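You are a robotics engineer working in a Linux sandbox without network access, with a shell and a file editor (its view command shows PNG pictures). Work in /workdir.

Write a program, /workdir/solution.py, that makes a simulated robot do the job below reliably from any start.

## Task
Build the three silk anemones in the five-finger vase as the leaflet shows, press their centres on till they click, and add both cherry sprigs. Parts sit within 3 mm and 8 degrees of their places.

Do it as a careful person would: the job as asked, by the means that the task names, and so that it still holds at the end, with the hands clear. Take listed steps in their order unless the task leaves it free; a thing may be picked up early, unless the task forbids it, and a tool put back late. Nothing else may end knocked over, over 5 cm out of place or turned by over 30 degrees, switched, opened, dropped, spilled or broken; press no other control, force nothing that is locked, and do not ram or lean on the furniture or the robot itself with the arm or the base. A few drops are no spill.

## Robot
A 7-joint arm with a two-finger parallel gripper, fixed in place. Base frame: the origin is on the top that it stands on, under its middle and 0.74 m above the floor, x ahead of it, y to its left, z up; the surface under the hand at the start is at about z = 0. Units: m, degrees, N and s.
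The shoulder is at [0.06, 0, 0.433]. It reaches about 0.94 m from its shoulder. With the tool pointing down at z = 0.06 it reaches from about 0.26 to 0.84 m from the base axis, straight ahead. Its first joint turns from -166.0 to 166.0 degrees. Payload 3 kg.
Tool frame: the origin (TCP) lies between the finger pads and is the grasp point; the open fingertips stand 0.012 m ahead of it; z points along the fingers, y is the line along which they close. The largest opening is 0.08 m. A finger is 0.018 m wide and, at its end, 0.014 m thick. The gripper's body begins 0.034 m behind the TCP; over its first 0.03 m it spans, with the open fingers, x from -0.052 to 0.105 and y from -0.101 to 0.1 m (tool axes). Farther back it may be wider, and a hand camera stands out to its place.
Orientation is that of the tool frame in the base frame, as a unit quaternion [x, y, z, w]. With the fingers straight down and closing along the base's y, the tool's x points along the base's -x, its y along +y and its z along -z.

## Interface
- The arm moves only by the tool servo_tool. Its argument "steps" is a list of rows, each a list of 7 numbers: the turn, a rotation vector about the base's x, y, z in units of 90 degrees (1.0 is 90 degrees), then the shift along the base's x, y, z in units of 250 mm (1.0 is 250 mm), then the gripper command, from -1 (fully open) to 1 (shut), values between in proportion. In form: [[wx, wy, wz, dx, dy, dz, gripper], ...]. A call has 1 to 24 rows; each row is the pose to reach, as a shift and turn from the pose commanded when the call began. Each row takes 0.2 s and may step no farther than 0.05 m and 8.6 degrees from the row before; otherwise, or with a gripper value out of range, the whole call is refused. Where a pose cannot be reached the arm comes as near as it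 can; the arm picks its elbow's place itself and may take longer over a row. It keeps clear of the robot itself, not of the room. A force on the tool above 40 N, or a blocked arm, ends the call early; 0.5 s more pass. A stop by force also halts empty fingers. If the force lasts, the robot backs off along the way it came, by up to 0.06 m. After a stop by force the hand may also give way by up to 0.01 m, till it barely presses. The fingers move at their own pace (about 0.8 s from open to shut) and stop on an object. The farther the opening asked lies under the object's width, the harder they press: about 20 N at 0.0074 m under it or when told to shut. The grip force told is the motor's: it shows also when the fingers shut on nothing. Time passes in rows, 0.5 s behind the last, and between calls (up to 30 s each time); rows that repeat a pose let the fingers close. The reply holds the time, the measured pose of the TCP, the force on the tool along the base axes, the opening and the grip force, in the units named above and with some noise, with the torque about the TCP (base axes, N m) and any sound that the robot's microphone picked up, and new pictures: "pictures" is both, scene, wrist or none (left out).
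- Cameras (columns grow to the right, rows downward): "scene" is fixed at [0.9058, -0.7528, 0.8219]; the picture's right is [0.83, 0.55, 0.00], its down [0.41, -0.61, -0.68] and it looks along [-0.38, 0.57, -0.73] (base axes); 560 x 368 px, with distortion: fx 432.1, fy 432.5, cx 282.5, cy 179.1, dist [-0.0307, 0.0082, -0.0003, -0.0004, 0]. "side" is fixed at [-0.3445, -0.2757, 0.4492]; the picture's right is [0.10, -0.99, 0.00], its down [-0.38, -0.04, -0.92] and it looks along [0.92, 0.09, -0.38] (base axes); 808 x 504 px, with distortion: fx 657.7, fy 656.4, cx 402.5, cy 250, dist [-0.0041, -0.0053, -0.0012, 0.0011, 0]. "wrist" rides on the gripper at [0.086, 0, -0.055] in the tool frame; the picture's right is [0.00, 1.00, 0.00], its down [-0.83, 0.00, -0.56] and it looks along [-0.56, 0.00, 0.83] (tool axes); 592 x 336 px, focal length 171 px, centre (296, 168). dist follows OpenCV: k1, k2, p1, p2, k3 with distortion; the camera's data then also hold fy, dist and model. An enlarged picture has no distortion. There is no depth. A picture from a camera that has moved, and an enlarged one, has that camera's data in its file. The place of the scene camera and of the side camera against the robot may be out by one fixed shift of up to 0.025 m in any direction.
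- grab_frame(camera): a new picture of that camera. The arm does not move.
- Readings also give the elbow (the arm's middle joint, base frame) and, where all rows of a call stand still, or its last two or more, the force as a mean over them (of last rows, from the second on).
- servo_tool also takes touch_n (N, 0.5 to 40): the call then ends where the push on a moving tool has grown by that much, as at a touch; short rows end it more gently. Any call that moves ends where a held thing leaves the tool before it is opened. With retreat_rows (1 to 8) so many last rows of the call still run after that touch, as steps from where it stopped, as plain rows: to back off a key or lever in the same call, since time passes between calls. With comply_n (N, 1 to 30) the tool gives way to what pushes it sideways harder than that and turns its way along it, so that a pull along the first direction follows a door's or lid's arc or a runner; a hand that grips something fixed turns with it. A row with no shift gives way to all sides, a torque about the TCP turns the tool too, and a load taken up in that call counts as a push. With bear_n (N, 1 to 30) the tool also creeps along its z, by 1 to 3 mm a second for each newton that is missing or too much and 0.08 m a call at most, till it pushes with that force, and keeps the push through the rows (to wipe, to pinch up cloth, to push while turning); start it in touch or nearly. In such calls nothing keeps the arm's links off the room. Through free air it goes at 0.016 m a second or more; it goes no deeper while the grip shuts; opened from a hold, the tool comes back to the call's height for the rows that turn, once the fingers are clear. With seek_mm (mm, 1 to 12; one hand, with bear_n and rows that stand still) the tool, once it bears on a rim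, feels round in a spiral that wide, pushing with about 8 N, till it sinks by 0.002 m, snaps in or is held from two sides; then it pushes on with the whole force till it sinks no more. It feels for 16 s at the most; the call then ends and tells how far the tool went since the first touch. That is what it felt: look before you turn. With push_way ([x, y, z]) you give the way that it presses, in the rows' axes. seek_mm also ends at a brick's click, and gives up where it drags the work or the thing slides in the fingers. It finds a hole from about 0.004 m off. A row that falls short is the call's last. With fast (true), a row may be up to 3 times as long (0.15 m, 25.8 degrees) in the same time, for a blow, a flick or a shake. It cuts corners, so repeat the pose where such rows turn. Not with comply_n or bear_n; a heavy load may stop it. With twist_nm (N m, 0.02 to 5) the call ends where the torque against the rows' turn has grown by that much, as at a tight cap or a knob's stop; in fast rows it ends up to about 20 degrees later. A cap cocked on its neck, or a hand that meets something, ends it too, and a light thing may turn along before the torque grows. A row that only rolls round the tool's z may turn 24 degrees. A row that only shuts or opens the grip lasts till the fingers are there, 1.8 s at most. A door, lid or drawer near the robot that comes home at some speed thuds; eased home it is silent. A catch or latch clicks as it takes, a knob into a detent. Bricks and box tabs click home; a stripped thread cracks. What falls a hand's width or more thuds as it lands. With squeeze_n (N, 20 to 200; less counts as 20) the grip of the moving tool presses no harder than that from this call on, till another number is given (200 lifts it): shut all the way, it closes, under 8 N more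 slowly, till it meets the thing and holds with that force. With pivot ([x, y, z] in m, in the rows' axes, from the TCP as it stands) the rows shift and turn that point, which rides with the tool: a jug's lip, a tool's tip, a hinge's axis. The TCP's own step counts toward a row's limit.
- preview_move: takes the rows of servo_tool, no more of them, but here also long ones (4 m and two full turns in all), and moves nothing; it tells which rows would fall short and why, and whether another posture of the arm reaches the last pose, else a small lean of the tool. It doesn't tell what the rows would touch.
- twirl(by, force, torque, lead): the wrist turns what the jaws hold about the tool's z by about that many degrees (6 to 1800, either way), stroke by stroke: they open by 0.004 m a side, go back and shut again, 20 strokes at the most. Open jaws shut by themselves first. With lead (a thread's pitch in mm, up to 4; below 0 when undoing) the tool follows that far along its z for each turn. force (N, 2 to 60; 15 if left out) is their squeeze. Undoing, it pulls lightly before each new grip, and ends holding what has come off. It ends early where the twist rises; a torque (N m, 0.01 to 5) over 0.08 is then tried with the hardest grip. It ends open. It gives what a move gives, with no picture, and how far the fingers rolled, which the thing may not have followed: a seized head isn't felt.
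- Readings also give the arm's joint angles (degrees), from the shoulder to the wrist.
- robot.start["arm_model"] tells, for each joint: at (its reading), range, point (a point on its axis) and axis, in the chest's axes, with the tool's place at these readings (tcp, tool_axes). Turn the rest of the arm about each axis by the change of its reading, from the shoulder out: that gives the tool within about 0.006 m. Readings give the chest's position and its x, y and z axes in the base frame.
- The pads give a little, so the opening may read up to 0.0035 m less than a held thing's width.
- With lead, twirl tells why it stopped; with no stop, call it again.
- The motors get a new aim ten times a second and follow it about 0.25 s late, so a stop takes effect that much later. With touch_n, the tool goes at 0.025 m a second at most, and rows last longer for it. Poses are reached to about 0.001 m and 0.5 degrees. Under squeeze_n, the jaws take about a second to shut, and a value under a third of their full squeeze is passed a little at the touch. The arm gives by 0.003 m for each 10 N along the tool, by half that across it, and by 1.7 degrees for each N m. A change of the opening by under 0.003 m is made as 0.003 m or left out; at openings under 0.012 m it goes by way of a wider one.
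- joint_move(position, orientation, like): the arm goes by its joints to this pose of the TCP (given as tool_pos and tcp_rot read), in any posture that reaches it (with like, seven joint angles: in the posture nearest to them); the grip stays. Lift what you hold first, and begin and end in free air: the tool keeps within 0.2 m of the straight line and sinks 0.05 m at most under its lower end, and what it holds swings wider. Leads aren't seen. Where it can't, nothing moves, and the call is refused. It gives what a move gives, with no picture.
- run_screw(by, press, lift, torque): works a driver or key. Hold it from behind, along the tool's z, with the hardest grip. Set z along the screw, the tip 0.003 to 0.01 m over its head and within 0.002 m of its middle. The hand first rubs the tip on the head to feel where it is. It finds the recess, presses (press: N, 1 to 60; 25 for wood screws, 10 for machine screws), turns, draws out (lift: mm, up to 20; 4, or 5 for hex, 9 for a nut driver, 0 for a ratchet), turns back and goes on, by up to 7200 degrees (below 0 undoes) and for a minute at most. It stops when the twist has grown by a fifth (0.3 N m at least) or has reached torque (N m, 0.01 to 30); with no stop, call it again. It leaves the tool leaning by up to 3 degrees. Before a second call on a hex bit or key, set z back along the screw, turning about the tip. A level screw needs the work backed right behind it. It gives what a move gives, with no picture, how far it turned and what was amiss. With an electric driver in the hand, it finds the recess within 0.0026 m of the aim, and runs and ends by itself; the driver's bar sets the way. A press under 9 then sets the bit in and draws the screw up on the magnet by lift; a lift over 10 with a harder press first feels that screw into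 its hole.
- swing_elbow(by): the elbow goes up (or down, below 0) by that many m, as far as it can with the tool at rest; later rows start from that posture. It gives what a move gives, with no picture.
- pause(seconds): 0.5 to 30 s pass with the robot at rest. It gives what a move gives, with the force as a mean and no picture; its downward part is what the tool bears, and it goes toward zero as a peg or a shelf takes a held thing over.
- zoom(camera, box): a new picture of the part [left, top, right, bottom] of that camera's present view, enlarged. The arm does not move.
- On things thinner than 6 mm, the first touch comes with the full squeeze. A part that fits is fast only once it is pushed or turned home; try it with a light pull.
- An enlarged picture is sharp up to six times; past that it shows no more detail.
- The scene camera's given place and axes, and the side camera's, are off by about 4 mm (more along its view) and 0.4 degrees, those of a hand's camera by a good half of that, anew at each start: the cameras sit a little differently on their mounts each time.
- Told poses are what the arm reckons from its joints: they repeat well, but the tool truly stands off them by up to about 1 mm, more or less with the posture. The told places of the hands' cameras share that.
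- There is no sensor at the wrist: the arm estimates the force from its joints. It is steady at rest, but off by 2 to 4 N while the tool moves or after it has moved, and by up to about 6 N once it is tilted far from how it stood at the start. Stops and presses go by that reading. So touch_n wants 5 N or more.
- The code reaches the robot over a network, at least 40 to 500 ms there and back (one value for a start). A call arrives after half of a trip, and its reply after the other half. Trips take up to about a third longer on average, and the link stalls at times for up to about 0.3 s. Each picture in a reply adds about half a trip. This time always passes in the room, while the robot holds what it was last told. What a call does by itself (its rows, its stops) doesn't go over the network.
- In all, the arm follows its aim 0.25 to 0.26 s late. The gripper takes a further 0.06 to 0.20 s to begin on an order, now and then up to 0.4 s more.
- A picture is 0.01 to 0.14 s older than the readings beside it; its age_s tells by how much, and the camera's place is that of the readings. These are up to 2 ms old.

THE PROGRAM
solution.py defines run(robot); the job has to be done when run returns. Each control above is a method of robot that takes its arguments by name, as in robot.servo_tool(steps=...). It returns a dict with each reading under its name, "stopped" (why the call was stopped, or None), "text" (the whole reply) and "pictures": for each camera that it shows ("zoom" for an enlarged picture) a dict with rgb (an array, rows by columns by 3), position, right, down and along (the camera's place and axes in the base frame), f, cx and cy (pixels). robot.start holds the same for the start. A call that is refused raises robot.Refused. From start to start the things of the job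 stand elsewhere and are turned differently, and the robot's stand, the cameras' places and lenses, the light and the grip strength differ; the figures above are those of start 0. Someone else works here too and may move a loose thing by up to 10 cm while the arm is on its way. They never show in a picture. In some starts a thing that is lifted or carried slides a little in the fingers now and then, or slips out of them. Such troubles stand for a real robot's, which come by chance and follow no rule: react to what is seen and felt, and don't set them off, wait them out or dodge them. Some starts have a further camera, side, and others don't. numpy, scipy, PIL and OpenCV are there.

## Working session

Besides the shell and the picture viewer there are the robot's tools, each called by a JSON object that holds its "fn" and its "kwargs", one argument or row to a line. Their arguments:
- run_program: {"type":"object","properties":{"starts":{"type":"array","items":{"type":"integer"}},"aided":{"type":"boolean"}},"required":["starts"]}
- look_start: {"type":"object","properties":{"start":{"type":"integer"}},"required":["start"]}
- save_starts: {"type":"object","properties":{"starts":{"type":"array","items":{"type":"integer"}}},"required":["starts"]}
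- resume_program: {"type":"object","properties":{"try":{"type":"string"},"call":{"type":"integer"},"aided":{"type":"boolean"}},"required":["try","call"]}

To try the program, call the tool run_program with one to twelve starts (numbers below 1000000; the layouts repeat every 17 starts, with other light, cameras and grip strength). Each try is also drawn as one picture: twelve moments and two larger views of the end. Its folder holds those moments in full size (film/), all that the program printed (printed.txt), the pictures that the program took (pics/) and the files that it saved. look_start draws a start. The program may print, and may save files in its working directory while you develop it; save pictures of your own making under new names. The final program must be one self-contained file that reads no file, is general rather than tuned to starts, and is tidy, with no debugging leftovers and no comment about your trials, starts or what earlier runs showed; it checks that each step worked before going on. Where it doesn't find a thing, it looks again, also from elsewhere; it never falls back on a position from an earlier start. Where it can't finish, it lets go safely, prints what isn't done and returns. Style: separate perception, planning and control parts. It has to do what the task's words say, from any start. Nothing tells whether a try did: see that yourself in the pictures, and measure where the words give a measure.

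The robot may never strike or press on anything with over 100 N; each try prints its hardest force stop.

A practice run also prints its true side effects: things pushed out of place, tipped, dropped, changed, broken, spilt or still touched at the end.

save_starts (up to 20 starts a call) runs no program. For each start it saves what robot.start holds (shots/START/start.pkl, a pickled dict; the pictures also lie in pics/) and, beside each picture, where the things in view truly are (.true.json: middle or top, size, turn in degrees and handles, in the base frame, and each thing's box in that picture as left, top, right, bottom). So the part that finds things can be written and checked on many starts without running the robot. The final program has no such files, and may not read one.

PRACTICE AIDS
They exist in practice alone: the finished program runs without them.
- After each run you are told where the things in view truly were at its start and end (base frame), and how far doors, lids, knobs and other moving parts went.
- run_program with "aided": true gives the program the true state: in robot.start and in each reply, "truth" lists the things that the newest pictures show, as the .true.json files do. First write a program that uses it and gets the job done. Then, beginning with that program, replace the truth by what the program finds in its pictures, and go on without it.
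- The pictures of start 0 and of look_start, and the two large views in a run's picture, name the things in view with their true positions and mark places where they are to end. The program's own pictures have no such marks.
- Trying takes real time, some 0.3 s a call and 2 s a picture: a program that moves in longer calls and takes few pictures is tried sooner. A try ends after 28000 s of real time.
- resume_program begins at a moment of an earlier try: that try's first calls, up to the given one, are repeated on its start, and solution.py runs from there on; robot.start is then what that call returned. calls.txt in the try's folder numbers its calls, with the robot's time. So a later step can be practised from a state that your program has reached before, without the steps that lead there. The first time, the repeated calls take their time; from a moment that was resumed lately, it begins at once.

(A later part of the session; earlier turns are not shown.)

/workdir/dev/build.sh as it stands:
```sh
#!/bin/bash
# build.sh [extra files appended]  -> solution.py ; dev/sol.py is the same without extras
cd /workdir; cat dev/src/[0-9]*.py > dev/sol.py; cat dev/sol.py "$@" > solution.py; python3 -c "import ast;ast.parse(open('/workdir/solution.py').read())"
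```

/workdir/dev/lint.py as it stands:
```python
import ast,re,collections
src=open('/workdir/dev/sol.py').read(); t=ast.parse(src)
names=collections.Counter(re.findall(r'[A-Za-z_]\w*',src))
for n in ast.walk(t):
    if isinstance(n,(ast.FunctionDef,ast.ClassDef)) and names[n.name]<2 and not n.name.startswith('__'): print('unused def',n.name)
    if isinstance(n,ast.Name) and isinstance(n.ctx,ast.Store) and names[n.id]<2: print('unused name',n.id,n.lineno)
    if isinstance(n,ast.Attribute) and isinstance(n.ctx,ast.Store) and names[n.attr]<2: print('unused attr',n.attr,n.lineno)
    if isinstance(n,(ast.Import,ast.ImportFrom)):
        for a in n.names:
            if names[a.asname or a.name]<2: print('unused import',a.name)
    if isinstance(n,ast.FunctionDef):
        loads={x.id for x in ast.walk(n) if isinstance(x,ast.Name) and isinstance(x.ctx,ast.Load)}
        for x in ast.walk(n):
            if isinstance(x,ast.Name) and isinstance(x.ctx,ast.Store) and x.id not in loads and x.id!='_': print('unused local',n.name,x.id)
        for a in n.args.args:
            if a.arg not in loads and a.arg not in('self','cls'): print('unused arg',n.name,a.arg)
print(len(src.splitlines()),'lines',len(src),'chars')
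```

```bash
cd /workdir; dev/build.sh; python3 dev/lint.py; awk 'length>120' solution.py | wc -l; wc solution.py; grep -n -i -E "truth|debug|trial|start [0-9]|open\(|pickle|np\.save|imwrite|TODO|XXX" solution.py | head; wc -l dev/src/*.py; sed -n 1,330p solution.py
```

```text
2901 lines 144375 chars
0
  2901  16824 144375 solution.py
2182:    def ease_open(self, opening):
2269:        self.arm.ease_open(width)
2563:        self.todo = list(STEPS)
2571:        needed = sum(step.kind is kind and step.colour == colour and not self.placed(step) for step in self.todo)
2693:        for step in self.todo:
2889:            self.todo.remove(step)
    14 dev/src/00_head.py
   113 dev/src/10_geometry.py
   189 dev/src/15_things.py
   131 dev/src/20_pictures.py
   230 dev/src/22_survey.py
   255 dev/src/24_fit.py
   375 dev/src/26_parts.py
   477 dev/src/30_kinematics.py
   296 dev/src/34_plans.py
   149 dev/src/40_control.py
    78 dev/src/42_mover.py
   223 dev/src/46_lookout.py
   371 dev/src/50_task.py
  2901 total
"""Builds three silk anemones and two cherry sprigs in a five-finger vase."""
from contextlib import suppress
from dataclasses import dataclass, field, replace
from functools import cached_property
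from itertools import chain, product

import cv2
import numpy as np
from scipy import ndimage
from scipy.optimize import minimize
from scipy.sparse.csgraph import dijkstra
from scipy.spatial import cKDTree
from scipy.spatial.distance import cdist
from scipy.spatial.transform import Rotation

# ======================================================================================
# Geometry
# ======================================================================================

UP = np.array([0.0, 0.0, 1.0])


def unit(v):
    v = np.asarray(v, float)
    return v / np.maximum(np.linalg.norm(v, axis=-1, keepdims=True), 1e-12)


def turn(rotvec):
    return Rotation.from_rotvec(rotvec).as_matrix()


def rotvec_of(matrix):
    return Rotation.from_matrix(matrix).as_rotvec()


def angle_between(a, b):
    """Angle in degrees."""
    return np.degrees(np.arccos(np.clip(np.sum(unit(a) * unit(b), -1), -1.0, 1.0)))


def heading(yaw):
    return np.stack([np.cos(yaw), np.sin(yaw), np.zeros_like(yaw)], -1)


def frame_about(axis):
    """Rotation that takes the base's z to this axis by the shortest way."""
    side = np.cross(UP, axis)
    if np.linalg.norm(side) < 1e-9:
        return np.eye(3) if axis[2] > 0 else np.diag([1.0, -1.0, -1.0])
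    return turn(unit(side) * np.radians(angle_between(UP, axis)))


def circle(centre, axis, radius, count=48):
    t = np.arange(count) * 2 * np.pi / count
    return centre + radius * heading(t) @ frame_about(unit(axis)).T


def segment(a, b, spacing):
    count = max(2, int(np.ceil(np.linalg.norm(np.subtract(b, a)) / spacing)) + 1)
    return np.linspace(a, b, count)


def sheet(corner, edge_a, edge_b, spacing):
    zero = np.zeros(3)
    a, b = segment(zero, edge_a, spacing), segment(zero, edge_b, spacing)
    return (corner + a[:, None] + b[None]).reshape(-1, 3)


def tool_rotation(yaw, pitch=0.0, axis=UP):
    """Tool pointing against the axis, its camera facing along yaw; a pitch (degrees) above 0
    swings the fingers the way the camera faces."""
    yaw, pitch = np.broadcast_arrays(np.asarray(yaw, float), np.radians(pitch))
    spin = turn(yaw.reshape(-1, 1) * UP)
    lean = turn(pitch.reshape(-1, 1) * np.array([0.0, -1.0, 0.0]))
    result = frame_about(axis) @ spin @ np.diag([-1.0, 1.0, -1.0]) @ lean
    return result.reshape(yaw.shape + (3, 3))


@dataclass
class Pose:
    """Place and turn of the tool in the base frame."""
    p: np.ndarray
    R: np.ndarray

    def to_base(self, points):
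        return self.p + np.asarray(points) @ self.R.T

    def to_tool(self, points):
        return (np.asarray(points) - self.p) @ self.R

    def shifted(self, shift):
        return Pose(self.p + shift, self.R)


@dataclass
class Spot:
    """A round part: the middle of its foot and the direction from there to its top."""
    foot: np.ndarray
    axis: np.ndarray

    def at(self, height):
        return self.foot + np.multiply.outer(height, self.axis)

    def in_tool(self, pose):
        return Spot(pose.to_tool(self.foot), self.axis @ pose.R)

    def in_base(self, pose):
        return Spot(pose.to_base(self.foot), pose.R @ self.axis)


@dataclass
class Grid:
    """Square cells over the table's plane; rows run along y and columns along x."""
    low: np.ndarray
    high: np.ndarray
    cell: float

    def points(self, height=0.0):
        x, y = np.meshgrid(*(np.arange(a, b, self.cell) for a, b in zip(self.low, self.high)))
        return np.dstack([x, y, np.full_like(x, height)])

    def place(self, column_row):
        xy = self.low + np.asarray(column_row) * self.cell
        return np.concatenate([xy, np.zeros_like(xy[..., :1])], -1)

    def index(self, points):
        return (np.asarray(points)[..., :2] - self.low) / self.cell

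# ======================================================================================
# The things of the job: their shapes, and what is known of where they are
# ======================================================================================

def balls(points, radius):
    points = np.reshape(points, (-1, 3))
    return np.column_stack([points, np.broadcast_to(radius, len(points))])


@dataclass(frozen=True, eq=False)
class Kind:
    """A round part; its outline is a list of (height, radius) from the foot up."""
    name: str
    outline: tuple
    hold: float              # the height on it to which the fingertips reach when it stands
    waist: float             # the height at which it is taken when it has fallen over
    widths: tuple            # the least and the most that the grip reads on it
    pitches: tuple           # the tool's pitches against its axis at which it can be seen and placed
    rise: float = 0.0        # the height of its hub, on which the next part rests
    play: float = 0.0        # how far it sits above the hub under it

    @property
    def height(self):
        return self.outline[-1][0]

    @property
    def radius(self):
        return max(radius for _, radius in self.outline)

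    def radius_at(self, height):
        return np.interp(height, *np.transpose(self.outline))

    @cached_property
    def spheres(self):
        """Spheres that cover the part as it stands at the origin."""
        found = []
        for height in np.linspace(0.001, self.height - 0.001, int(self.height / 0.004) + 2):
            radius = self.radius_at(height)
            if radius < 0.005:
                found.append(balls(UP * height, radius))
            else:
                found.append(balls(circle(UP * height, UP, radius - 0.001, int(radius / 0.0008)), 0.0015))
                found.append(balls(UP * height, min(radius, 0.008, self.height - height)))
        return np.vstack(found)


PIN_LENGTH, PIN_RADIUS, COLLAR_RADIUS, SHAFT_RADIUS = 0.0263, 0.0028, 0.0068, 0.0035


def stem_kind(name, length):
    seat = length - PIN_LENGTH
    outline = ((0, SHAFT_RADIUS), (seat - 0.0084, SHAFT_RADIUS), (seat - 0.0024, COLLAR_RADIUS), (seat, COLLAR_RADIUS),
               (seat + 1e-5, PIN_RADIUS), (length - 0.003, PIN_RADIUS), (length, 0.00135))
    return Kind(name, outline, hold=seat + 0.002, waist=length - 0.05, widths=(0.001, 0.012), pitches=(-95, 95))


LONG_STEM, SHORT_STEM = stem_kind("long stem", 0.154), stem_kind("short stem", 0.118)
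SPRIG = Kind("sprig", ((0, SHAFT_RADIUS), (0.066, SHAFT_RADIUS), (0.07, 0.0095), (0.114, 0.0095)),
             hold=0.099, waist=0.112, widths=(0.004, 0.023), pitches=(-30, 95))
CALYX = Kind("calyx", ((0, 0.009), (0.0025, 0.013), (0.01, 0.0137)),
             hold=0.002, waist=0.008, widths=(0.018, 0.031), pitches=(-60, 25), rise=0.01)
LARGE_RING = Kind("large ring", ((0, 0.013), (0.006, 0.022), (0.013, 0.028), (0.018, 0.03)),
                  hold=0.005, waist=0.015, widths=(0.045, 0.064), pitches=(-60, 14), rise=0.0036, play=0.0004)
SMALL_RING = Kind("small ring", ((0, 0.012), (0.006, 0.018), (0.012, 0.0215), (0.016, 0.0225)),
                  hold=0.007, waist=0.013, widths=(0.033, 0.049), pitches=(-60, 12), rise=0.0036, play=0.0003)
CENTRE = Kind("centre", ((0, 0.0084), (0.0135, 0.0085), (0.0165, 0.0074), (0.018, 0.0062), (0.019, 0.0046),
                         (0.0203, 0.0024)),
              hold=0.0094, waist=0.01, widths=(0.011, 0.021), pitches=(-60, 30), rise=0.02, play=0.001)
HUB_RADIUS, HOLE_RADIUS, COUNTERSINK = 0.0105, 0.0032, 0.0014
BEADS_HEIGHT, BEADS_RADIUS = 0.0125, 0.00975
STEMS, RINGS = (LONG_STEM, SHORT_STEM), (LARGE_RING, SMALL_RING)
RODS = STEMS + (SPRIG,)


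@dataclass(eq=False)
class Part:
    kind: Kind
    colour: str
    spot: Spot
    sunk: float = 0.0        # how much of its foot is hidden in the rack or the vase

    def __str__(self):
        return f"{self.colour} {self.kind.name}" if self.kind in RINGS else self.kind.name

    @property
    def middle(self):
        return self.spot.at(self.kind.height / 2)

    def spheres(self):
        local = self.kind.spheres
        return balls(self.spot.foot + local[:, :3] @ frame_about(self.spot.axis).T, local[:, 3])


@dataclass
class Fixture:
    """Something that stands on the table: its middle there and the heading of its long side."""
    middle: np.ndarray
    yaw: float

    @property
    def along(self):
        return heading(self.yaw)

    @property
    def across(self):
        return heading(self.yaw + np.pi / 2)

    def place(self, local):
        return self.middle + np.asarray(local) @ np.stack([self.along, self.across, UP])

    def local(self, points):
        return (points - self.middle) @ np.stack([self.along, self.across, UP], 1)

    def apart(self, other):
        """How far the ends of the two lie apart, either way round."""
        ends = np.array([(-0.1, 0, 0), (0.1, 0, 0)])
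        return min(np.linalg.norm(self.place(ends) - other.place(way), axis=1).max() for way in (ends, -ends))

    def spheres(self):
        local = self.shape()
        return balls(self.place(local[:, :3]), local[:, 3])


class Table(Fixture):
    HALF = np.array([0.6, 0.35])

    def room(self, points):
        """Distance from the nearest edge, below 0 off the table."""
        return (self.HALF - np.abs(self.local(points)[..., :2])).min(-1)

    def share(self, along, across):
        """The place at these shares of the way from the middle to the edges."""
        return self.place([*(self.HALF * [along, across]), 0.0])

    def grid(self, cell):
        corners = np.array([self.share(along, across)[:2] for along in (1, -1) for across in (1, -1)])
        return Grid(corners.min(0), corners.max(0), cell)


class Vase(Fixture):
    SIZE = (0.22, 0.076)
    MOUTHS = np.array([(-0.0839, 0, 0.07605), (-0.0418, 0, 0.0769), (0, 0, 0.0772),
                       (0.0418, 0, 0.0769), (0.0839, 0, 0.07605)])
    LEANS = np.radians([-15.2, -7.5, 0.0, 7.5, 15.2])
    RIM_RADIUS, FUNNEL_RADIUS, BORE_RADIUS, FUNNEL_DEPTH = 0.0115, 0.0066, 0.00407, 0.0026
    DEPTH = 0.0283

    def mouth(self, tube):
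        lean = self.LEANS[tube]
        return Spot(self.place(self.MOUTHS[tube]), self.along * np.sin(lean) + UP * np.cos(lean))

    @classmethod
    def shape(cls):
        found = [balls(segment([-0.06, 0, 0.02], [0.06, 0, 0.02], 0.012), 0.039),
                 balls([(-0.082, 0, 0.024), (0.082, 0, 0.024)], 0.031)]
        for tube in range(5):
            mouth = cls(np.zeros(3), 0.0).mouth(tube)
            found += [balls(mouth.at(np.array([-0.012, -0.02, -0.028])), 0.0125),
                      balls(circle(mouth.at(-0.002), mouth.axis, 0.01, 12), 0.0025)]
        return np.vstack(found)


class Rack(Fixture):
    SIZE, HEIGHT, DEPTH, BORE_RADIUS = (0.222, 0.044), 0.024, 0.018, 0.0042
    LEAN = 4.8      # degrees; as far as a rod can tip in its hole
    HOLES = np.arange(-2, 3) * 0.044

    def hole(self, index):
        return Spot(self.place([self.HOLES[index], 0, self.HEIGHT - self.DEPTH]), UP)

    @classmethod
    def shape(cls):
        length, width = np.subtract(cls.SIZE, 0.008)
        top = sheet(np.array([-length / 2, -width / 2, cls.HEIGHT - 0.004]), [length, 0, 0], [0, width, 0], 0.009)
        return np.vstack([balls(top, 0.006), balls(segment([-0.09, 0, 0.003], [0.09, 0, 0.003], 0.012), 0.023)])


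class Leaflet(Fixture):
    """Its middle is that of the front edge; it leans back towards across."""
    WIDTH, DEPTH, TOP = 0.422, 0.19, np.array([0.0, 0.151, 0.265])

    @classmethod
    def shape(cls):
        left, width = np.array([0.008 - cls.WIDTH / 2, 0.01, -0.005]), [cls.WIDTH - 0.016, 0, 0]
        back = left + [0, cls.DEPTH - 0.02, 0]
        return np.vstack([balls(sheet(left, width, cls.TOP, 0.02), 0.016),
                          balls(sheet(back, width, left + cls.TOP - back, 0.03), 0.02),
                          balls(sheet(left, width, back - left, 0.025), 0.016)])

# ======================================================================================
# Perception: pictures and colours
# ======================================================================================

# For each colour, the margins by which the tones a and b lie inside its bounds.
COLOURS = {
    "table": lambda a, b: [(a - 0.075) / 0.05, (b + 0.24) / 0.08, (0.16 - b) / 0.1, (a + b + 0.05) / 0.07],
    "red": lambda a, b: [(-0.5 - a) / 0.3, (b + 0.38) / 0.1, (0.2 - b) / 0.08],
    "blue": lambda a, b: [(b - 0.24) / 0.16, (a + 0.08) / 0.1],
    "green": lambda a, b: [(-0.25 - b) / 0.12, (a - 0.06) / 0.08],
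    "olive": lambda a, b: [(-0.22 - b) / 0.08, (a + 0.05) / 0.05],    # green, also where the vase's light tints it
    "pink": lambda a, b: [(-0.25 - a) / 0.12, (a + 0.85) / 0.2, (b + 0.01) / 0.06],
    "wood": lambda a, b: [(-0.04 - a) / 0.08, (-0.3 - b) / 0.1],
```

```bash
cd /workdir; cat dev/src/50_task.py
```

```text
# ======================================================================================
# The job
# ======================================================================================

@dataclass(frozen=True)
class Step:
    tube: int
    kind: Kind
    colour: str

    def __str__(self):
        return f"{Part(self.kind, self.colour, None)} for tube {self.tube + 1}"


FLOWERS = {0: "red", 4: "blue", 2: "white"}    # tube and colour; the tall middle one is dressed last
STEPS = ([Step(2, LONG_STEM, "green"), Step(0, SHORT_STEM, "green"), Step(4, SHORT_STEM, "green")]
         + [Step(tube, kind, colour or petals)
            for kind, colour in ((CALYX, "green"), (LARGE_RING, None), (SMALL_RING, None), (CENTRE, "dark"))
            for tube, petals in FLOWERS.items()]
         + [Step(1, SPRIG, "pink"), Step(3, SPRIG, "pink")])


class Job:
    ATTEMPTS = 12

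    def __init__(self, robot):
        self.first_pictures = [Picture(data) for data in robot.start["pictures"].values()]
        self.scene = Scene()
        self.mover = Mover(robot, self.scene)
        self.arm, self.planner, self.lookout = self.mover.arm, self.mover.planner, Lookout(self.mover)
        self.todo = list(STEPS)
        self.judged_vase = None      # where the vase stood when the parts round it were last judged
        self.failed_grasps, self.failed_placings = [], []    # the tool's rotations that didn't work in this step

    # ---- picking up ----

    def restock(self, kind, colour, near=None):
        """Find the parts of this sort that are still needed but not known."""
        needed = sum(step.kind is kind and step.colour == colour and not self.placed(step) for step in self.todo)
        for _ in range(needed):
            if len(self.scene.stock(kind, colour)) >= needed or not self.lookout.find(kind, colour, near):
                break

    def plan_grasp(self, part, grasp, without=()):
        return self.planner.grasp(self.mover.space([part, *without]), part, grasp, self.arm.q, self.failed_grasps)

    def any_grasp(self, parts, without=()):
        """One of the parts and a plan for taking it, if only to move it; None if there is none."""
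        grasps = chain(((part, grasp) for part in parts for grasp in grasps_of(part)),
                       ((part, grasp) for part in parts
                        for grasp in makeshift_grasps_of(part, self.mover.space([part, *without]).spheres)))
        options = ((part, self.plan_grasp(part, grasp, without)) for part, grasp in grasps)
        return next((option for option in options if option[1]), None)

    def in_the_way(self, part):
        """The loose parts round this one that keep the hand from it."""
        others = sorted(self.scene.loose, key=lambda other: np.linalg.norm((other.middle - part.middle)[:2]))[1:5]
        if not self.any_grasp([part], others):
            return []
        for other in others[::-1]:
            rest = [kept for kept in others if kept is not other]
            if rest and self.any_grasp([part], rest):
                others = rest
        return others

    def choose(self, step, parts):
        """The part and the plan for taking it that serve best for both taking and placing."""
        best, placings = (np.inf, None, None), {}
        for part, grasp in sorted(((part, grasp) for part in parts for grasp in grasps_of(part)),
                                  key=lambda option: abs(pitch_of(option[1].held))):
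            pitch = round(pitch_of(grasp.held))
            cost = abs(pitch) * 0.05
            if cost >= best[0] or not step.kind.pitches[0] <= pitch <= step.kind.pitches[1]:
                continue
            if pitch not in placings:
                placings[pitch] = self.plan_placing(step.tube, step.kind, grasp.held)
            cost += placings[pitch].cost if placings[pitch] else np.inf
            plan = cost < best[0] and self.plan_grasp(part, grasp)
            if plan and cost + plan.cost < best[0]:
                best = (cost + plan.cost, part, plan)
        return best[1:]

    def pick(self, part, plan):
        arm, mover, kind, held = self.arm, self.mover, part.kind, part.spot.in_tool(plan.work)
        self.failed_grasps.append(plan.work.R)
        arm.grip(plan.opening)
        mover.travel(plan)
        in_sight = self.lookout.measure(part, 0.012)
        if not in_sight:
            self.lookout.confirm(part)
            mover.travel(plan)
        back = plan.ready.p - plan.work.p
        grasp = pose_holding(held, part.spot, plan.work.R)
        try:
            if not (arm.line(grasp.shifted(back * 0.6), rest=0, touch_n=8) and arm.line(grasp, touch_n=8)):
                arm.bumped |= arm.touched
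                raise Missing(part, part.middle) if arm.touched else Trouble(f"the arm doesn't reach the {part}")
            if not self.lookout.measure(part, 0.004) and in_sight:
                raise Missing(part, part.middle)
            arm.settle(pose_holding(held, part.spot, plan.work.R))
            arm.grip(0.0)
            if not kind.widths[0] < arm.opening < kind.widths[1]:
                arm.grip(plan.opening)
                raise Missing(part, part.middle)
            mover.part, mover.held = part, once_gripped(kind, part.spot.in_tool(arm.pose))
            self.scene.loose.remove(part)
            self.failed_grasps.pop()
        finally:
            arm.line(arm.aim.shifted(back), step=0.01)
        mover.check_hold()

    def set_down(self):
        """Leave the held part on a free place of the table; returns that place."""
        arm, mover, part, held = self.arm, self.mover, self.mover.part, self.mover.held
        plan = self.planner.setting_down(mover.space(), self.scene.table, part.kind, held, arm.q)
        mover.travel(plan)
        self.failed_grasps.append(plan.work.R)
        for _ in range(5):
            arm.line(plan.work, touch_n=6)
            place = held.in_base(arm.pose).at(part.kind.height / 2)
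            mover.let_go()
            if part.kind in RINGS:    # the table pushes off a rim that clings to a pad
                arm.line(plan.work.shifted(UP * (lowest_height(UP @ plan.work.R) - plan.work.p[2])), step=0.003)
                arm.grip(Arm.FULL_OPENING)
            arm.line(plan.ready)
            if not mover.catches(part, held):
                return place
        raise Trouble(f"the {part} doesn't leave the fingers")

    def shift(self, parts):
        """Move one of the parts to where, or turn it so that, it can be taken better; else one that is in the way."""
        option = self.any_grasp(parts) or self.any_grasp(self.in_the_way(parts[0]))
        if option is None:
            raise Missing(parts[0], parts[0].middle, "is out of the hand's reach")
        self.pick(*option)
        self.restock(option[0].kind, option[0].colour, self.set_down())

    def shut_in(self, part):
        """Whether the growing flowers would keep the hand from this part."""
        later = replace(self.scene, loose=[], stacks=[[] for _ in self.scene.stacks])
        for step in STEPS[:max(i for i, step in enumerate(STEPS) if step.kind is part.kind)]:
            later.stacks[step.tube].append(Part(step.kind, step.colour, later.seat(step.tube, step.kind)))
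        space = Space(self.mover.kin, later.spheres(), later.walls())
        return not any(self.planner.grasp(space, part, grasp, self.arm.q) for grasp in grasps_of(part))

    def clear_tight_places(self):
        """Move away the parts that would get shut in; one that turns up elsewhere is judged anew."""
        judged = set()
        for _ in range(4):
            for part in [part for part in self.scene.loose if not part.sunk and part not in judged]:
                judged.add(part)
                try:
                    if part in self.scene.loose and self.shut_in(part):
                        self.shift([part])
                except Trouble as trouble:
                    self.mend(trouble)

    def take_stock(self):
        """See that the parts which are still needed are known, and lie where they can be taken in their turn."""
        self.judged_vase = self.scene.vase
        for step in self.todo:
            self.restock(step.kind, step.colour)
        self.clear_tight_places()
        self.failed_grasps = []

    def take(self, step):
        """Get a part into the hand so that it can be put in place, or at least nearer to that."""
        if self.scene.vase is not self.judged_vase:
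            self.take_stock()
        if not self.scene.stock(step.kind, step.colour):
            self.restock(step.kind, step.colour)
        parts = self.scene.stock(step.kind, step.colour)
        if not parts:
            raise Lost("it isn't to be seen")
        part, plan = self.choose(step, parts)
        if plan:
            self.pick(part, plan)
        else:
            self.shift(parts)

    # ---- putting in place ----

    def placed(self, step):
        return any(part.kind is step.kind for part in self.scene.stacks[step.tube])

    def plan_placing(self, tube, kind, held, squeeze=0.0):
        scene, entry = self.scene, self.scene.entry(tube)
        home = (entry.foot - scene.seat(tube, kind).foot) @ entry.axis
        return self.planner.placing(self.mover.space(scene.stacks[tube][:1]), kind, held, entry,
                                    (least_depth(kind), home), self.arm.q, self.failed_placings, squeeze)

    def bring(self, tube):
        """Carry the held part over its place; the depth that it may go to, None if it can't be made out."""
        mover = self.mover
        for _ in range(4):
            if self.arm.opening < mover.part.kind.widths[0]:
                raise Trouble(f"the {mover.part} hangs askew in the fingers")
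            plan, entry = self.plan_placing(tube, mover.part.kind, mover.held, 0.002), self.scene.entry(tube)
            if plan is None:
                raise Trouble(f"no way to put the {mover.part} in place")
            depth = (entry.foot - plan.work.to_base(mover.held.foot)) @ entry.axis
            mover.travel(plan)
            moved = self.lookout.measure_held()
            if moved is None or moved < 0.004:
                return None if moved is None else depth
        return None

    def insert(self, tube, entry, depth, wary):
        """Lower the held part into the tube or onto the pin; whether it went far enough.

        When wary, the hand looks at the part on the way and backs out if it has moved in the fingers.
        """
        arm, mover, kind = self.arm, self.mover, self.mover.part.kind
        least = least_depth(kind)
        enough = max(least, depth - 0.009) if kind in RODS else least    # a rod that jams isn't in line with its tube

        def reached():
            mover.check_hold()
            return (entry.foot - arm.pose.to_base(mover.held.foot)) @ entry.axis

        def sound():
            return not wary or self.lookout.still_holds(tube, reached())
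        level = pose_holding(mover.held, entry, arm.pose.R)
        above = level.shifted(entry.axis * ((arm.pose.p - level.p) @ entry.axis))
        near = level.shifted(entry.axis * 0.003)
        arm.line(above, rest=0)
        if not arm.line(near, step=0.005, touch_n=8):
            if reached() < -0.004 and arm.touched:
                mover.held = Spot(mover.held.at(reached()), mover.held.axis)
        elif arm.settle(near) and sound():
            bottom = arm.aim.shifted(-entry.axis * (0.003 + depth))
            for _ in range(2):
                arm.line(bottom, step=0.004, touch_n=8)
                if not least < reached() < depth - 0.003:
                    break
            if reached() > enough - 0.0005 and sound():
                return True
        arm.line(above)
        mover.check_hold()
        return False

    def seated(self, step):
        """The step's part as it would sit home."""
        sunk = Vase.DEPTH - Vase.FUNNEL_DEPTH if step.kind in RODS else 0.0
        return Part(step.kind, step.colour, self.scene.seat(step.tube, step.kind), sunk)

    def release(self, step):
        """Let the part drop home and draw back; False if it has stayed in the fingers."""
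        arm, mover, part, held = self.arm, self.mover, self.seated(step), self.mover.held
        mover.let_go()
        if part.kind in RINGS:    # the pin slowly draws off a rim that clings to a pad
            arm.pause(6.0)
        arm.line(arm.aim.shifted(part.spot.axis * HOVER), step=0.015)
        if self.lookout.sees_home(step.tube, part):
            self.scene.stacks[step.tube].append(part)
            return True
        if not mover.catches(part, held):
            raise Missing(part, part.spot.foot)
        return False

    def place(self, step):
        doubts = 0
        for attempt in range(6):
            depth = self.bring(step.tube)
            entry = None if depth is None else self.lookout.measure_entry(step.tube)
            if entry and self.insert(step.tube, entry, depth, attempt < 4):
                if self.release(step):
                    return
                if step.kind in RINGS:
                    break
            self.failed_placings.append(self.arm.pose.R)
            doubts += depth is not None and (entry is None or step.kind in RODS)
            if doubts == 2:
                raise VaseMoved("the vase isn't where it was")
        raise Trouble(f"the {self.mover.part} doesn't go on")

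    def press(self, tube):
        """Press the centre on till it clicks."""
        arm, stack = self.arm, self.scene.stacks[tube]
        centre, axis = stack[-1], stack[-1].spot.axis
        arm.grip(0.0)
        plan = self.planner.pressing(self.mover.space([stack[0], centre]),
                                     Spot(centre.spot.at(CENTRE.height), axis), arm.q)
        self.mover.travel(plan)
        arm.line(plan.work.shifted(axis * 0.008))
        for force in (12, 16, 20, 25):
            arm.line(plan.work.shifted(-axis * 0.012), step=0.003, touch_n=force)
            if arm.clicked:
                break
        arm.line(plan.ready)
        if not arm.clicked:
            raise Missing(stack.pop(), centre.spot.foot)

    # ---- the order of the work ----

    def mend(self, trouble, step=None):
        """Bring the scene and the hand into a state from which the work can go on."""
        scene, part = self.scene, self.mover.part
        if self.arm.bumped or isinstance(trouble, VaseMoved):
            self.arm.bumped, self.judged_vase = False, None
            self.lookout.look_again(doubt_vase=True)
        if part is not None and not isinstance(trouble, VaseMoved):
            self.restock(part.kind, part.colour, self.set_down())
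        elif isinstance(trouble, Missing):
            if trouble.part in scene.loose:
                scene.loose.remove(trouble.part)
            elif step and np.linalg.norm((trouble.near - scene.entry(step.tube).foot)[:2]) < 0.06:
                part = self.seated(step)
                scene.stacks[step.tube].append(part)
                if not self.lookout.sees_home(step.tube, part, from_sides=True):
                    scene.stacks[step.tube].pop()
            self.restock(trouble.part.kind, trouble.part.colour, trouble.near)

    def do_step(self, step):
        """Returns None when the step is done, else what kept it from being done."""
        trouble, self.failed_grasps, self.failed_placings, self.arm.clicked = None, [], [], False
        for _ in range(self.ATTEMPTS):
            try:
                if trouble or self.arm.bumped:
                    self.mend(trouble, step)
                    trouble = None
                if not self.placed(step) and self.mover.part is None:
                    self.take(step)
                if self.mover.part is not None:
                    self.place(step)
                if self.placed(step):
                    if step.kind is CENTRE and not self.arm.clicked:
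                        self.press(step.tube)
                    return None
            except Lost as lost:
                return lost
            except Trouble as new:
                trouble = new
        return trouble or Trouble("it can't be taken so that it would go on")

    def empty_hand(self):
        """Put down whatever the hand still holds: on a free place, else gently on what lies under it."""
        arm, mover = self.arm, self.mover
        with suppress(Trouble):
            if mover.part is not None:
                self.set_down()
        with suppress(Trouble):
            if mover.part is not None:
                start = arm.aim
                arm.line(start.shifted(UP * (0.02 - start.p[2])), touch_n=6)
                mover.let_go()
                arm.line(start)

    def run(self):
        try:
            self.lookout.survey(self.first_pictures)
        except Trouble as trouble:
            return print(f"Nothing is done: {trouble}.")
        spoilt = set()
        for step in STEPS:
            trouble = "the part under it is lacking" if step.tube in spoilt else self.do_step(step)
            self.todo.remove(step)
            if trouble:
                spoilt.add(step.tube)
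                self.empty_hand()
                print(f"Not done: the {step}: {trouble}.")
        with suppress(Trouble):
            self.mover.withdraw()
        if not spoilt:
            print("Done: three anemones and two sprigs stand in the vase.")


def run(robot):
    Job(robot).run()
```

```bash
cd /workdir; cat dev/src/40_control.py dev/src/42_mover.py dev/src/46_lookout.py
```

```text
# ======================================================================================
# Control: moving
# ======================================================================================

class Trouble(Exception):
    """A step didn't work out."""


class Missing(Trouble):
    """A part isn't where it was thought to be; it may lie near this place."""

    def __init__(self, part, near, what="isn't where it should be"):
        super().__init__(f"the {part} {what}")
        self.part, self.near = part, near


class Lost(Trouble):
    """A part isn't to be seen anywhere."""


class VaseMoved(Trouble):
    """The vase doesn't show where it was."""


class Arm:
    """The robot's controls in metres and poses, with the pose it was last told kept track of."""

    FULL_OPENING, SHUT = 0.08, 0.001
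    FINEST = 5500.0      # pixels for a metre; finer pictures show more than the known shapes hold

    def __init__(self, robot):
        self.robot = robot
        self.clicked = self.touched = False
        self.bumped = False      # into something, on a way that was thought to be free
        self._read(robot.start)
        self.aim = self.pose
        self.asked = min(self.opening, self.FULL_OPENING)
        self.camera_error, self.cast = np.zeros(6), None
        self.lens = Picture(robot.start["pictures"]["wrist"])
        self.mount = Pose(self.pose.to_tool(self.lens.eye), self.pose.R.T @ self.lens.R)

    def _read(self, reply):
        self.pose = Pose(np.array(reply["tool_pos"], float), Rotation.from_quat(reply["tcp_rot"]).as_matrix())
        self.q = np.radians(reply["joint angles"])
        self.opening = reply["grip_width"]
        self.force = np.array(reply["contact_force"], float)
        self.slipped = "left the tool" in reply["text"]
        self.clicked |= "snap" in reply["text"]

    def _servo(self, rows, end, **options):
        """Send the rows; True if all of them ran."""
        before = self.pose, self.q
        reply = self.robot.servo_tool(steps=[[float(x) for x in row] for row in rows], **options)
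        self._read(reply)
        if "arm was blocked" in reply["text"]:
            self.joint_move(*before)
            raise Trouble("the arm is blocked")
        self.touched = bool(reply["stopped"]) and not self.slipped
        cut_short = bool(reply["stopped"]) or "out of reach" in reply["text"]
        give = 0.003 + 0.0004 * np.linalg.norm(self.force)
        if cut_short or np.linalg.norm(self.pose.p - end.p) > give:
            self.aim = self.pose
            return False
        self.aim = end
        return True

    def _rows(self, target, step):
        shift, spin = target.p - self.aim.p, rotvec_of(target.R @ self.aim.R.T)
        count = max(1, int(np.ceil(max(np.linalg.norm(shift) / step, np.degrees(np.linalg.norm(spin)) / 6))))
        grip = float(np.clip(1 - 2 * self.asked / self.FULL_OPENING, -1, 1))
        shares = np.arange(1, count + 1) / count
        return [[*(spin * s / (np.pi / 2)), *(shift * s / 0.25), grip] for s in shares], shift, spin

    def line(self, target, step=0.02, rest=1, **options):
        """Straight move; False if a touch, a force or the arm's reach ended it early."""
        while True:
            rows, shift, spin = self._rows(target, step)
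            if len(rows) + rest <= 24:
                return self._servo(rows + rows[-1:] * rest, target, **options)
            share = min(20, len(rows) - 1) / len(rows)
            end = Pose(self.aim.p + shift * share, turn(spin * share) @ self.aim.R)
            if not self._servo(rows[:min(20, len(rows) - 1)], end, **options):
                return False

    def settle(self, target, within=0.0003, tries=3):
        """Go to the target and take out what the joints' friction leaves over."""
        if not self.line(target):
            return False
        for _ in range(tries):
            miss = target.p - self.pose.p
            if np.linalg.norm(miss) < within * 1.5:
                break
            if not self.line(self.aim.shifted(miss * 0.8)):
                return False
        return True

    def grip(self, opening, **options):
        self.asked = opening
        self.line(self.aim, rest=2, **options)

    def ease_open(self, opening):
        """Open in small steps, so that what was held doesn't follow a finger."""
        widths = np.linspace(self.opening, opening, max(2, int((opening - self.opening) / 0.004) + 1))[1:]
        self.asked = opening
        self._servo([[0] * 6 + [1 - 2 * width / self.FULL_OPENING] for width in (*widths, opening)], self.aim)

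    def pause(self, seconds):
        self._read(self.robot.pause(seconds=seconds))

    def joint_move(self, pose, q):
        """Whether the arm arrived; None if it refused to go."""
        try:
            reply = self.robot.joint_move(position=[float(x) for x in pose.p],
                                          orientation=[float(x) for x in Rotation.from_matrix(pose.R).as_quat()],
                                          like=[float(x) for x in np.degrees(q)])
        except self.robot.Refused:
            return None
        self._read(reply)
        self.bumped |= bool(reply["stopped"]) and not self.slipped
        arrived = not reply["stopped"] and np.linalg.norm(self.pose.p - pose.p) < 0.004
        self.aim = pose if arrived else self.pose
        return arrived

    def _pixels(self, points):
        self.lens.told = Pose(self.pose.to_base(self.mount.p), self.pose.R @ self.mount.R)
        return np.clip(self.lens.correct(self.camera_error).project(points), 0, self.lens.size)

    def _zoom(self, middle, factor):
        half = self.lens.size / factor / 2
        middle = np.clip(middle, half, self.lens.size - half)
        reply = self.robot.zoom(camera="wrist", box=[float(x) for x in (*(middle - half), *(middle + half))])
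        return Picture(reply["pictures"]["zoom"], self.camera_error, self.pose, self.opening, self.cast)

    def look(self, points):
        """A picture of the hand's camera, enlarged so far as these points stay in it."""
        uv = self._pixels(points)
        factor = (self.lens.size / np.maximum(np.ptp(uv, axis=0), 1)).min()
        factor = min(factor, self.FINEST / self.lens.scale(np.mean(points, 0)))
        return self._zoom((uv.min(0) + uv.max(0)) / 2, np.clip(factor, 1.05, 6.0))

    def look_ahead(self, target):
        """All that the hand's camera sees short of the fingers, round the target."""
        return self._zoom([self._pixels(target)[0], 0.0], 1.56)

    def look_from_afar(self):
        """Pictures of the cameras that are fixed in the room."""
        names = [name for name in self.robot.start["pictures"] if name != "wrist"]
        return [Picture(self.robot.grab_frame(camera=name)["pictures"][name]) for name in names]


class Mover:
    """Takes the hand, with what it holds, through the known scene."""

    def __init__(self, robot, scene):
        self.arm, self.kin, self.scene = Arm(robot), Kinematics(robot.start), scene
        self.planner = Planner(self.kin, self.arm.mount)
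        self.part = self.held = None     # what the fingers hold, and its spot in tool axes
        self.trail = []                  # the postures that the arm has passed through

    @property
    def load(self):
        return None if self.part is None else Load(self.part.kind, self.held)

    def space(self, without=()):
        return Space(self.kin, self.scene.spheres(without), self.scene.walls(), self.scene.table)

    def unknown_space(self):
        """Before the room is known: high over the table, and inside each long edge that may have a wall."""
        table = self.scene.table
        walls = [(table.share(0, side) - side * table.across * 0.02, -side * table.across) for side in (1, -1)]
        walls = [wall for wall in walls
                 if Space(self.kin, [], [wall]).gap(self.arm.q[None], Arm.FULL_OPENING)[0] > -0.06]
        lid = sheet(table.share(-1, -1) + UP * 0.2, *(2 * Table.HALF[:, None] * [table.along, table.across]), 0.08)
        lid = lid[np.linalg.norm((lid - self.kin.shoulder)[:, :2], axis=1) > 0.2]
        return Space(self.kin, balls(lid, 0.06), walls)

    def check_hold(self):
        if self.part is not None and (self.arm.slipped or self.arm.opening < self.part.kind.widths[0]):
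            self.arm.grip(0.0)
            if self.arm.opening < Arm.SHUT:
                part, near = self.part, self.held.in_base(self.arm.pose).foot
                self.part = self.held = None
                raise Missing(part, near)

    def let_go(self):
        width = open_width(self.part.kind)
        self.part = self.held = None
        self.arm.ease_open(width)

    def catches(self, part, held):
        """Shut the fingers to feel whether the part that they let go has stayed between them."""
        self.arm.grip(0.0)
        if self.arm.opening > Arm.SHUT:
            self.part, self.held = part, held
        return self.part is not None

    def rise(self, height):
        self.arm.line(self.arm.aim.shifted(UP * max(height - self.arm.aim.p[2], 0.0)), rest=0)

    def withdraw(self):
        """Take the hand well away from the flowers."""
        arm, yaws = self.arm, YAWS[::2]
        if not self.reach(self.planner.view(self.space(), self.scene.vase.mouth(2).at(0.1), 0.3, yaws, (35, 25, 45),
                                            arm.q, arm.opening, self.load, np.zeros(len(yaws)))):
            self.rise(0.3)

    def reach(self, plan, space=None):
        """Go to the plan's pose in free air; whether there was a way."""
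        way = plan and find_way(space or self.space(), self.arm.opening, self.load, self.arm.q, plan.q, self.trail)
        return bool(way) and all(self._hop(q) for q in way)

    def travel(self, plan):
        if not self.reach(plan):
            raise Trouble("no free way for the arm")

    def _hop(self, q, splits=3):
        """One straight move of the joints; in halves where the arm won't take it whole."""
        arm, pose = self.arm, self.kin.forward(q)
        arrived = arm.joint_move(pose, q)
        if arrived is None and splits:
            return self._hop((arm.q + q) / 2, splits - 1) and self._hop(q, splits - 1)
        if arrived is None:
            arrived = arm.line(pose)
        self.trail.append(arm.q)
        self.check_hold()
        return arrived


# ======================================================================================
# Control: looking
# ======================================================================================

class Lookout:
    """Takes the hand's camera to where things can be seen, and keeps the scene up to date."""

    def __init__(self, mover):
        self.mover, self.arm, self.planner, self.scene = mover, mover.arm, mover.planner, mover.scene
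        self.overviews = 0

    def look_at(self, part, margin, below=0.0):
        kind, spot = part.kind, part.spot
        return self.arm.look(np.vstack([circle(spot.at(height), spot.axis, kind.radius + margin, 8)
                                        for height in (part.sunk - margin / 2 - below, kind.height + margin / 2)]))

    def from_sides(self, target, distance, shot, count=2, slants=(25, 15, 35), yaws=YAWS[::2], costs=0.0):
        """Pictures of the target, each from another side."""
        space, pictures, costs = self.mover.space(), [], np.zeros(len(yaws)) + costs
        for _ in range(count + 1):
            plans = (self.planner.view(space, target, distance + farther, yaws, steep, self.arm.q, self.arm.opening,
                                       self.mover.load, costs)
                     for farther, steep in ((0, slants), (0.06, (*slants, 45)), (0.13, (*slants, 45))))
            plan = len(pictures) < count and next(filter(None, plans), None)
            if not plan:
                break
            if self.mover.reach(plan, space):
                pictures.append(shot())
            costs += 20 * np.maximum(heading(yaws) @ unit(plan.ready.R[:, 0] * [-1, -1, 0]) - 0.3, 0)
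        return pictures

    # ---- the table as a whole ----

    def overview(self):
        """Pictures of the whole table from high above, from other places than the last time."""
        table, arm, pictures = self.scene.table, self.arm, []
        if self.scene.known:
            space = self.mover.space()
        else:
            self.mover.rise(0.33)
            space = self.mover.unknown_space()
        outward = np.sign(table.along @ (table.middle - self.mover.kin.shoulder))
        under = ((0.5, 0.3), (0.7, 0.5), (0.35, 0.1))[self.overviews % 3]
        self.overviews += 1
        for place in np.array([(0, 1), (1, 1), (1, -1), (0, -1), (-1, -1), (-1, 1)]) * outward:
            target = table.share(*(place * [0.6, 0.5]))
            plan = self.planner.overhead(space, table.share(*(place * under)), target, table.along * outward,
                                         arm.q, arm.opening, self.mover.load)
            if self.mover.reach(plan, space):
                pictures.append(arm.look_ahead(target))
        if not pictures:
            raise Trouble("the arm can't get above the table")
        return pictures

    def survey(self, first_pictures):
        """Find the table and all that stands on it."""
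        scene, arm = self.scene, self.arm
        scene.table = find_table(first_pictures) or find_table(arm.look_from_afar())
        if scene.table is None:
            raise Trouble("the table isn't to be seen")
        for _ in range(4):
            pictures = self.overview()
            arm.cast = np.median([picture.own_cast() for picture in pictures], 0)
            scene.table = find_table(pictures) or scene.table
            self.note_fixtures(pictures)
            if scene.known and self.locate_vase(calibrate=True):
                break
        else:
            raise Trouble("the vase, the rack and the leaflet aren't all to be seen")
        self.note_fixtures([picture.correct(arm.camera_error) for picture in pictures], keep_vase=True)
        scene.loose += find_loose(pictures, scene.table, scene.screens())
        self.look_at_rack()

    def note_fixtures(self, pictures, keep_vase=False):
        scene = self.scene
        scene.leaflet = find_leaflet(pictures, scene.table) or scene.leaflet
        vase = None if keep_vase else find_vase(pictures, scene.table)
        if vase is not None:
            scene.move_vase(vase)
        rack = find_rack(pictures, scene.table, scene.vase)
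        if rack is not None and (scene.rack is None or rack.apart(scene.rack) > 0.012):
            scene.loose = [part for part in scene.loose if not part.sunk] + [
                Part(LONG_STEM, "", rack.hole(index), Rack.DEPTH) for index in range(len(Rack.HOLES))]
        scene.rack = rack or scene.rack

    def look_again(self, doubt_vase=False):
        """A new overview; whatever has moved is noted anew or forgotten. Returns its pictures."""
        scene = self.scene
        pictures = self.overview()
        vase = find_vase(pictures, scene.table)
        moved = vase is not None and vase.apart(scene.vase) > 0.012
        self.note_fixtures(pictures, keep_vase=not moved)
        scene.loose = [part for part in scene.loose if not shows_gone(part, pictures)]
        if (moved or doubt_vase) and not self.locate_vase():
            self.locate_vase()
        return pictures

    def locate_vase(self, calibrate=False):
        """Measure the vase from several sides, and with it how the hand's camera sits; whether all views agree."""
        scene, arm, vase = self.scene, self.arm, self.scene.vase
        turns = np.radians(np.arange(0, 360, 15))
        pictures = self.from_sides(vase.mouth(2).foot, 0.15 if calibrate else 0.27,
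                                   lambda: arm.look(vase.spheres()[-70:, :3]), 4 if calibrate else 2, (35, 25, 15),
                                   vase.yaw + np.pi / 4 + turns, 0.5 * np.abs(np.sin(2 * turns)))
        if not pictures:
            return False
        vase, fit = fit_vase(vase, pictures, 0.012, np.array([0.003] * 3 + [0.12] * 3) * calibrate,
                             [tube for tube, stack in enumerate(scene.stacks) if stack],
                             scene.screens([vase] + [part for part in scene.loose if not part.colour]))
        if min(fit.supports) < 0.35 or any(bare_views(pictures, vase.mouth(tube).foot) for tube in (0, 4)):
            return False
        arm.camera_error = fit.camera_error
        scene.move_vase(vase)
        return True

    def look_at_rack(self):
        """Note anew what stands in the rack."""
        scene, rack = self.scene, self.scene.rack
        corners = rack.place([(along, 0, height) for along in (-0.11, 0.11) for height in (0.0, 0.17)])
        turns = np.radians([side + turn_ for side in (90, 270) for turn_ in (0, -20, 20, -40, 40)])
        pictures = self.from_sides(corners.mean(0), 0.27, lambda: self.arm.look(corners), 1, (40, 30),
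                                   rack.yaw + turns, np.abs(np.cos(turns)))
        if pictures:
            scene.loose = [part for part in scene.loose if not part.sunk] + find_racked(pictures, rack)

    # ---- a part that has gone astray ----

    def find(self, kind, colour, near=None):
        """Look for one more such part: in the rack, round a place, then all over the table."""
        scene, arm, tried = self.scene, self.arm, []
        count = len(scene.stock(kind, colour))
        looks = [self.look_again, self.look_again]
        if near is not None:
            near = near * [1, 1, 0]
            looks.insert(0, lambda: self.from_sides(near, 0.33, lambda: arm.look_ahead(near), slants=(10, 20, 30)))
        for look in looks:
            if kind in RODS:
                self.look_at_rack()
            if len(scene.stock(kind, colour)) > count:
                return True
            places = stray_places(kind, colour, look(), scene.table, scene.screens())
            for place in [place for place in places
                          if all(np.linalg.norm(place - other) > 0.008 for other in tried)][:3]:
                tried.append(place)
                if self.examine(kind, colour, place):
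                    return True
        return False

    def examine(self, kind, colour, place):
        """Look closely at a place; whether a part lies there that wasn't known."""
        scene, target = self.scene, place + UP * 0.008
        distance, size = (0.24, 0.1) if kind in RODS else (0.19, kind.radius + 0.025)
        pictures = self.from_sides(target, distance, lambda: self.arm.look(circle(target, UP, size, 8)))
        if pictures and kind not in RODS:
            place = next((other for other in stray_places(kind, colour, pictures, scene.table, scene.screens())
                          if np.linalg.norm(other - place) < 0.03), place)
        part = pictures and fit_fallen(kind, colour, resting_spots(kind, place, pictures), pictures, scene.screens())
        if not part or any(np.linalg.norm(part.middle - other.middle) < 0.008 for other in scene.stock(kind, colour)):
            return False
        scene.loose.append(part)
        return True

    # ---- close looks from where the hand is ----

    def measure(self, part, radius):
        """Look at a part that rests on the table or in the rack; whether it is there, as far as that shows."""
        picture, upright = self.look_at(part, radius), part.spot.axis[2] > 0.9
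        spot, fit = fit_resting(part, picture, radius, self.scene.screens([part]))
        if fit.support >= (SURE if upright else 0.3) and fit.visible > 0.1:
            part.spot = spot
            return True
        if part.kind is SPRIG:
            return blossoms_show(picture, part.spot)
        return radius < 0.005 and (fit.support > 0.25 or fit.visible <= 0.1)

    def confirm(self, part):
        """Measure a part from two sides on which nothing hides it."""
        shown = self.from_sides(part.middle, 0.15 + part.kind.height / 2, lambda: self.measure(part, 0.012))
        if not (shown and all(shown)):
            raise Missing(part, part.middle)

    def measure_held(self):
        """Look at the held part: how far it has moved in the fingers, None if it can't be made out."""
        mover, part, before = self.mover, self.mover.part, self.mover.held
        part.spot, part.sunk = before.in_base(self.arm.pose), 0.0
        picture = self.look_at(part, 0.008, 0.025 if part.kind in RODS else 0.0)
        spot, fit = fit_held(part, picture, self.scene.screens([self.scene.vase]))
        if fit.support < (0.3 if part.kind in RODS else SURE):
            return None
        part.spot, mover.held = spot, spot.in_tool(self.arm.pose)
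        return np.linalg.norm(mover.held.foot - before.foot) + 0.03 * np.linalg.norm(mover.held.axis - before.axis)

    def measure_entry(self, tube):
        """Look at the mouth or the pin that the held part goes to; None if its place shows without it."""
        scene, stack, entry = self.scene, self.scene.stacks[tube], self.scene.entry(tube)
        blockers = np.vstack([scene.screens(stack + [scene.vase]), self.mover.part.spheres()])
        if not stack:
            spot, fit = fit_mouth(entry, [self.arm.look(circle(entry.foot, entry.axis, 0.025, 8))], 0.005, blockers)
            return entry if fit.visible < 0.1 else spot if fit.support > 0.3 else None
        picture = self.arm.look(np.vstack([circle(entry.at(z), entry.axis, 0.018, 8) for z in (0.004, -0.035)]))
        fit = fit_pin(stack, [picture], 0.005, blockers)
        if fit.support <= 0.3:
            return None
        scene.move_stack(tube, fit.move)
        return scene.entry(tube)

    def still_holds(self, tube, depth):
        """Whether the held part, this deep under its entry, is still where it was in the fingers."""
        scene, part = self.scene, self.mover.part
        shown = replace(part, spot=self.mover.held.in_base(self.arm.pose), sunk=max(depth, 0.0) * (part.kind in RODS))
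        picture = self.look_at(shown, 0.025 if part.kind in RODS else 0.008)
        return still_held(shown, picture, scene.screens(scene.stacks[tube] + [scene.vase]))

    def sees_home(self, tube, part, from_sides=False):
        """Whether the part shows at its seat, from where the hand is or from two other sides."""
        scene, stack = self.scene, self.scene.stacks[tube]
        if from_sides:
            pictures = self.from_sides(part.spot.at(part.kind.height), 0.14, lambda: self.look_at(part, 0.01))
        else:
            pictures = [self.look_at(part, 0.01)]
        return bool(pictures) and sits_home(part, stack, pictures, scene.screens(stack + [scene.vase]))
```

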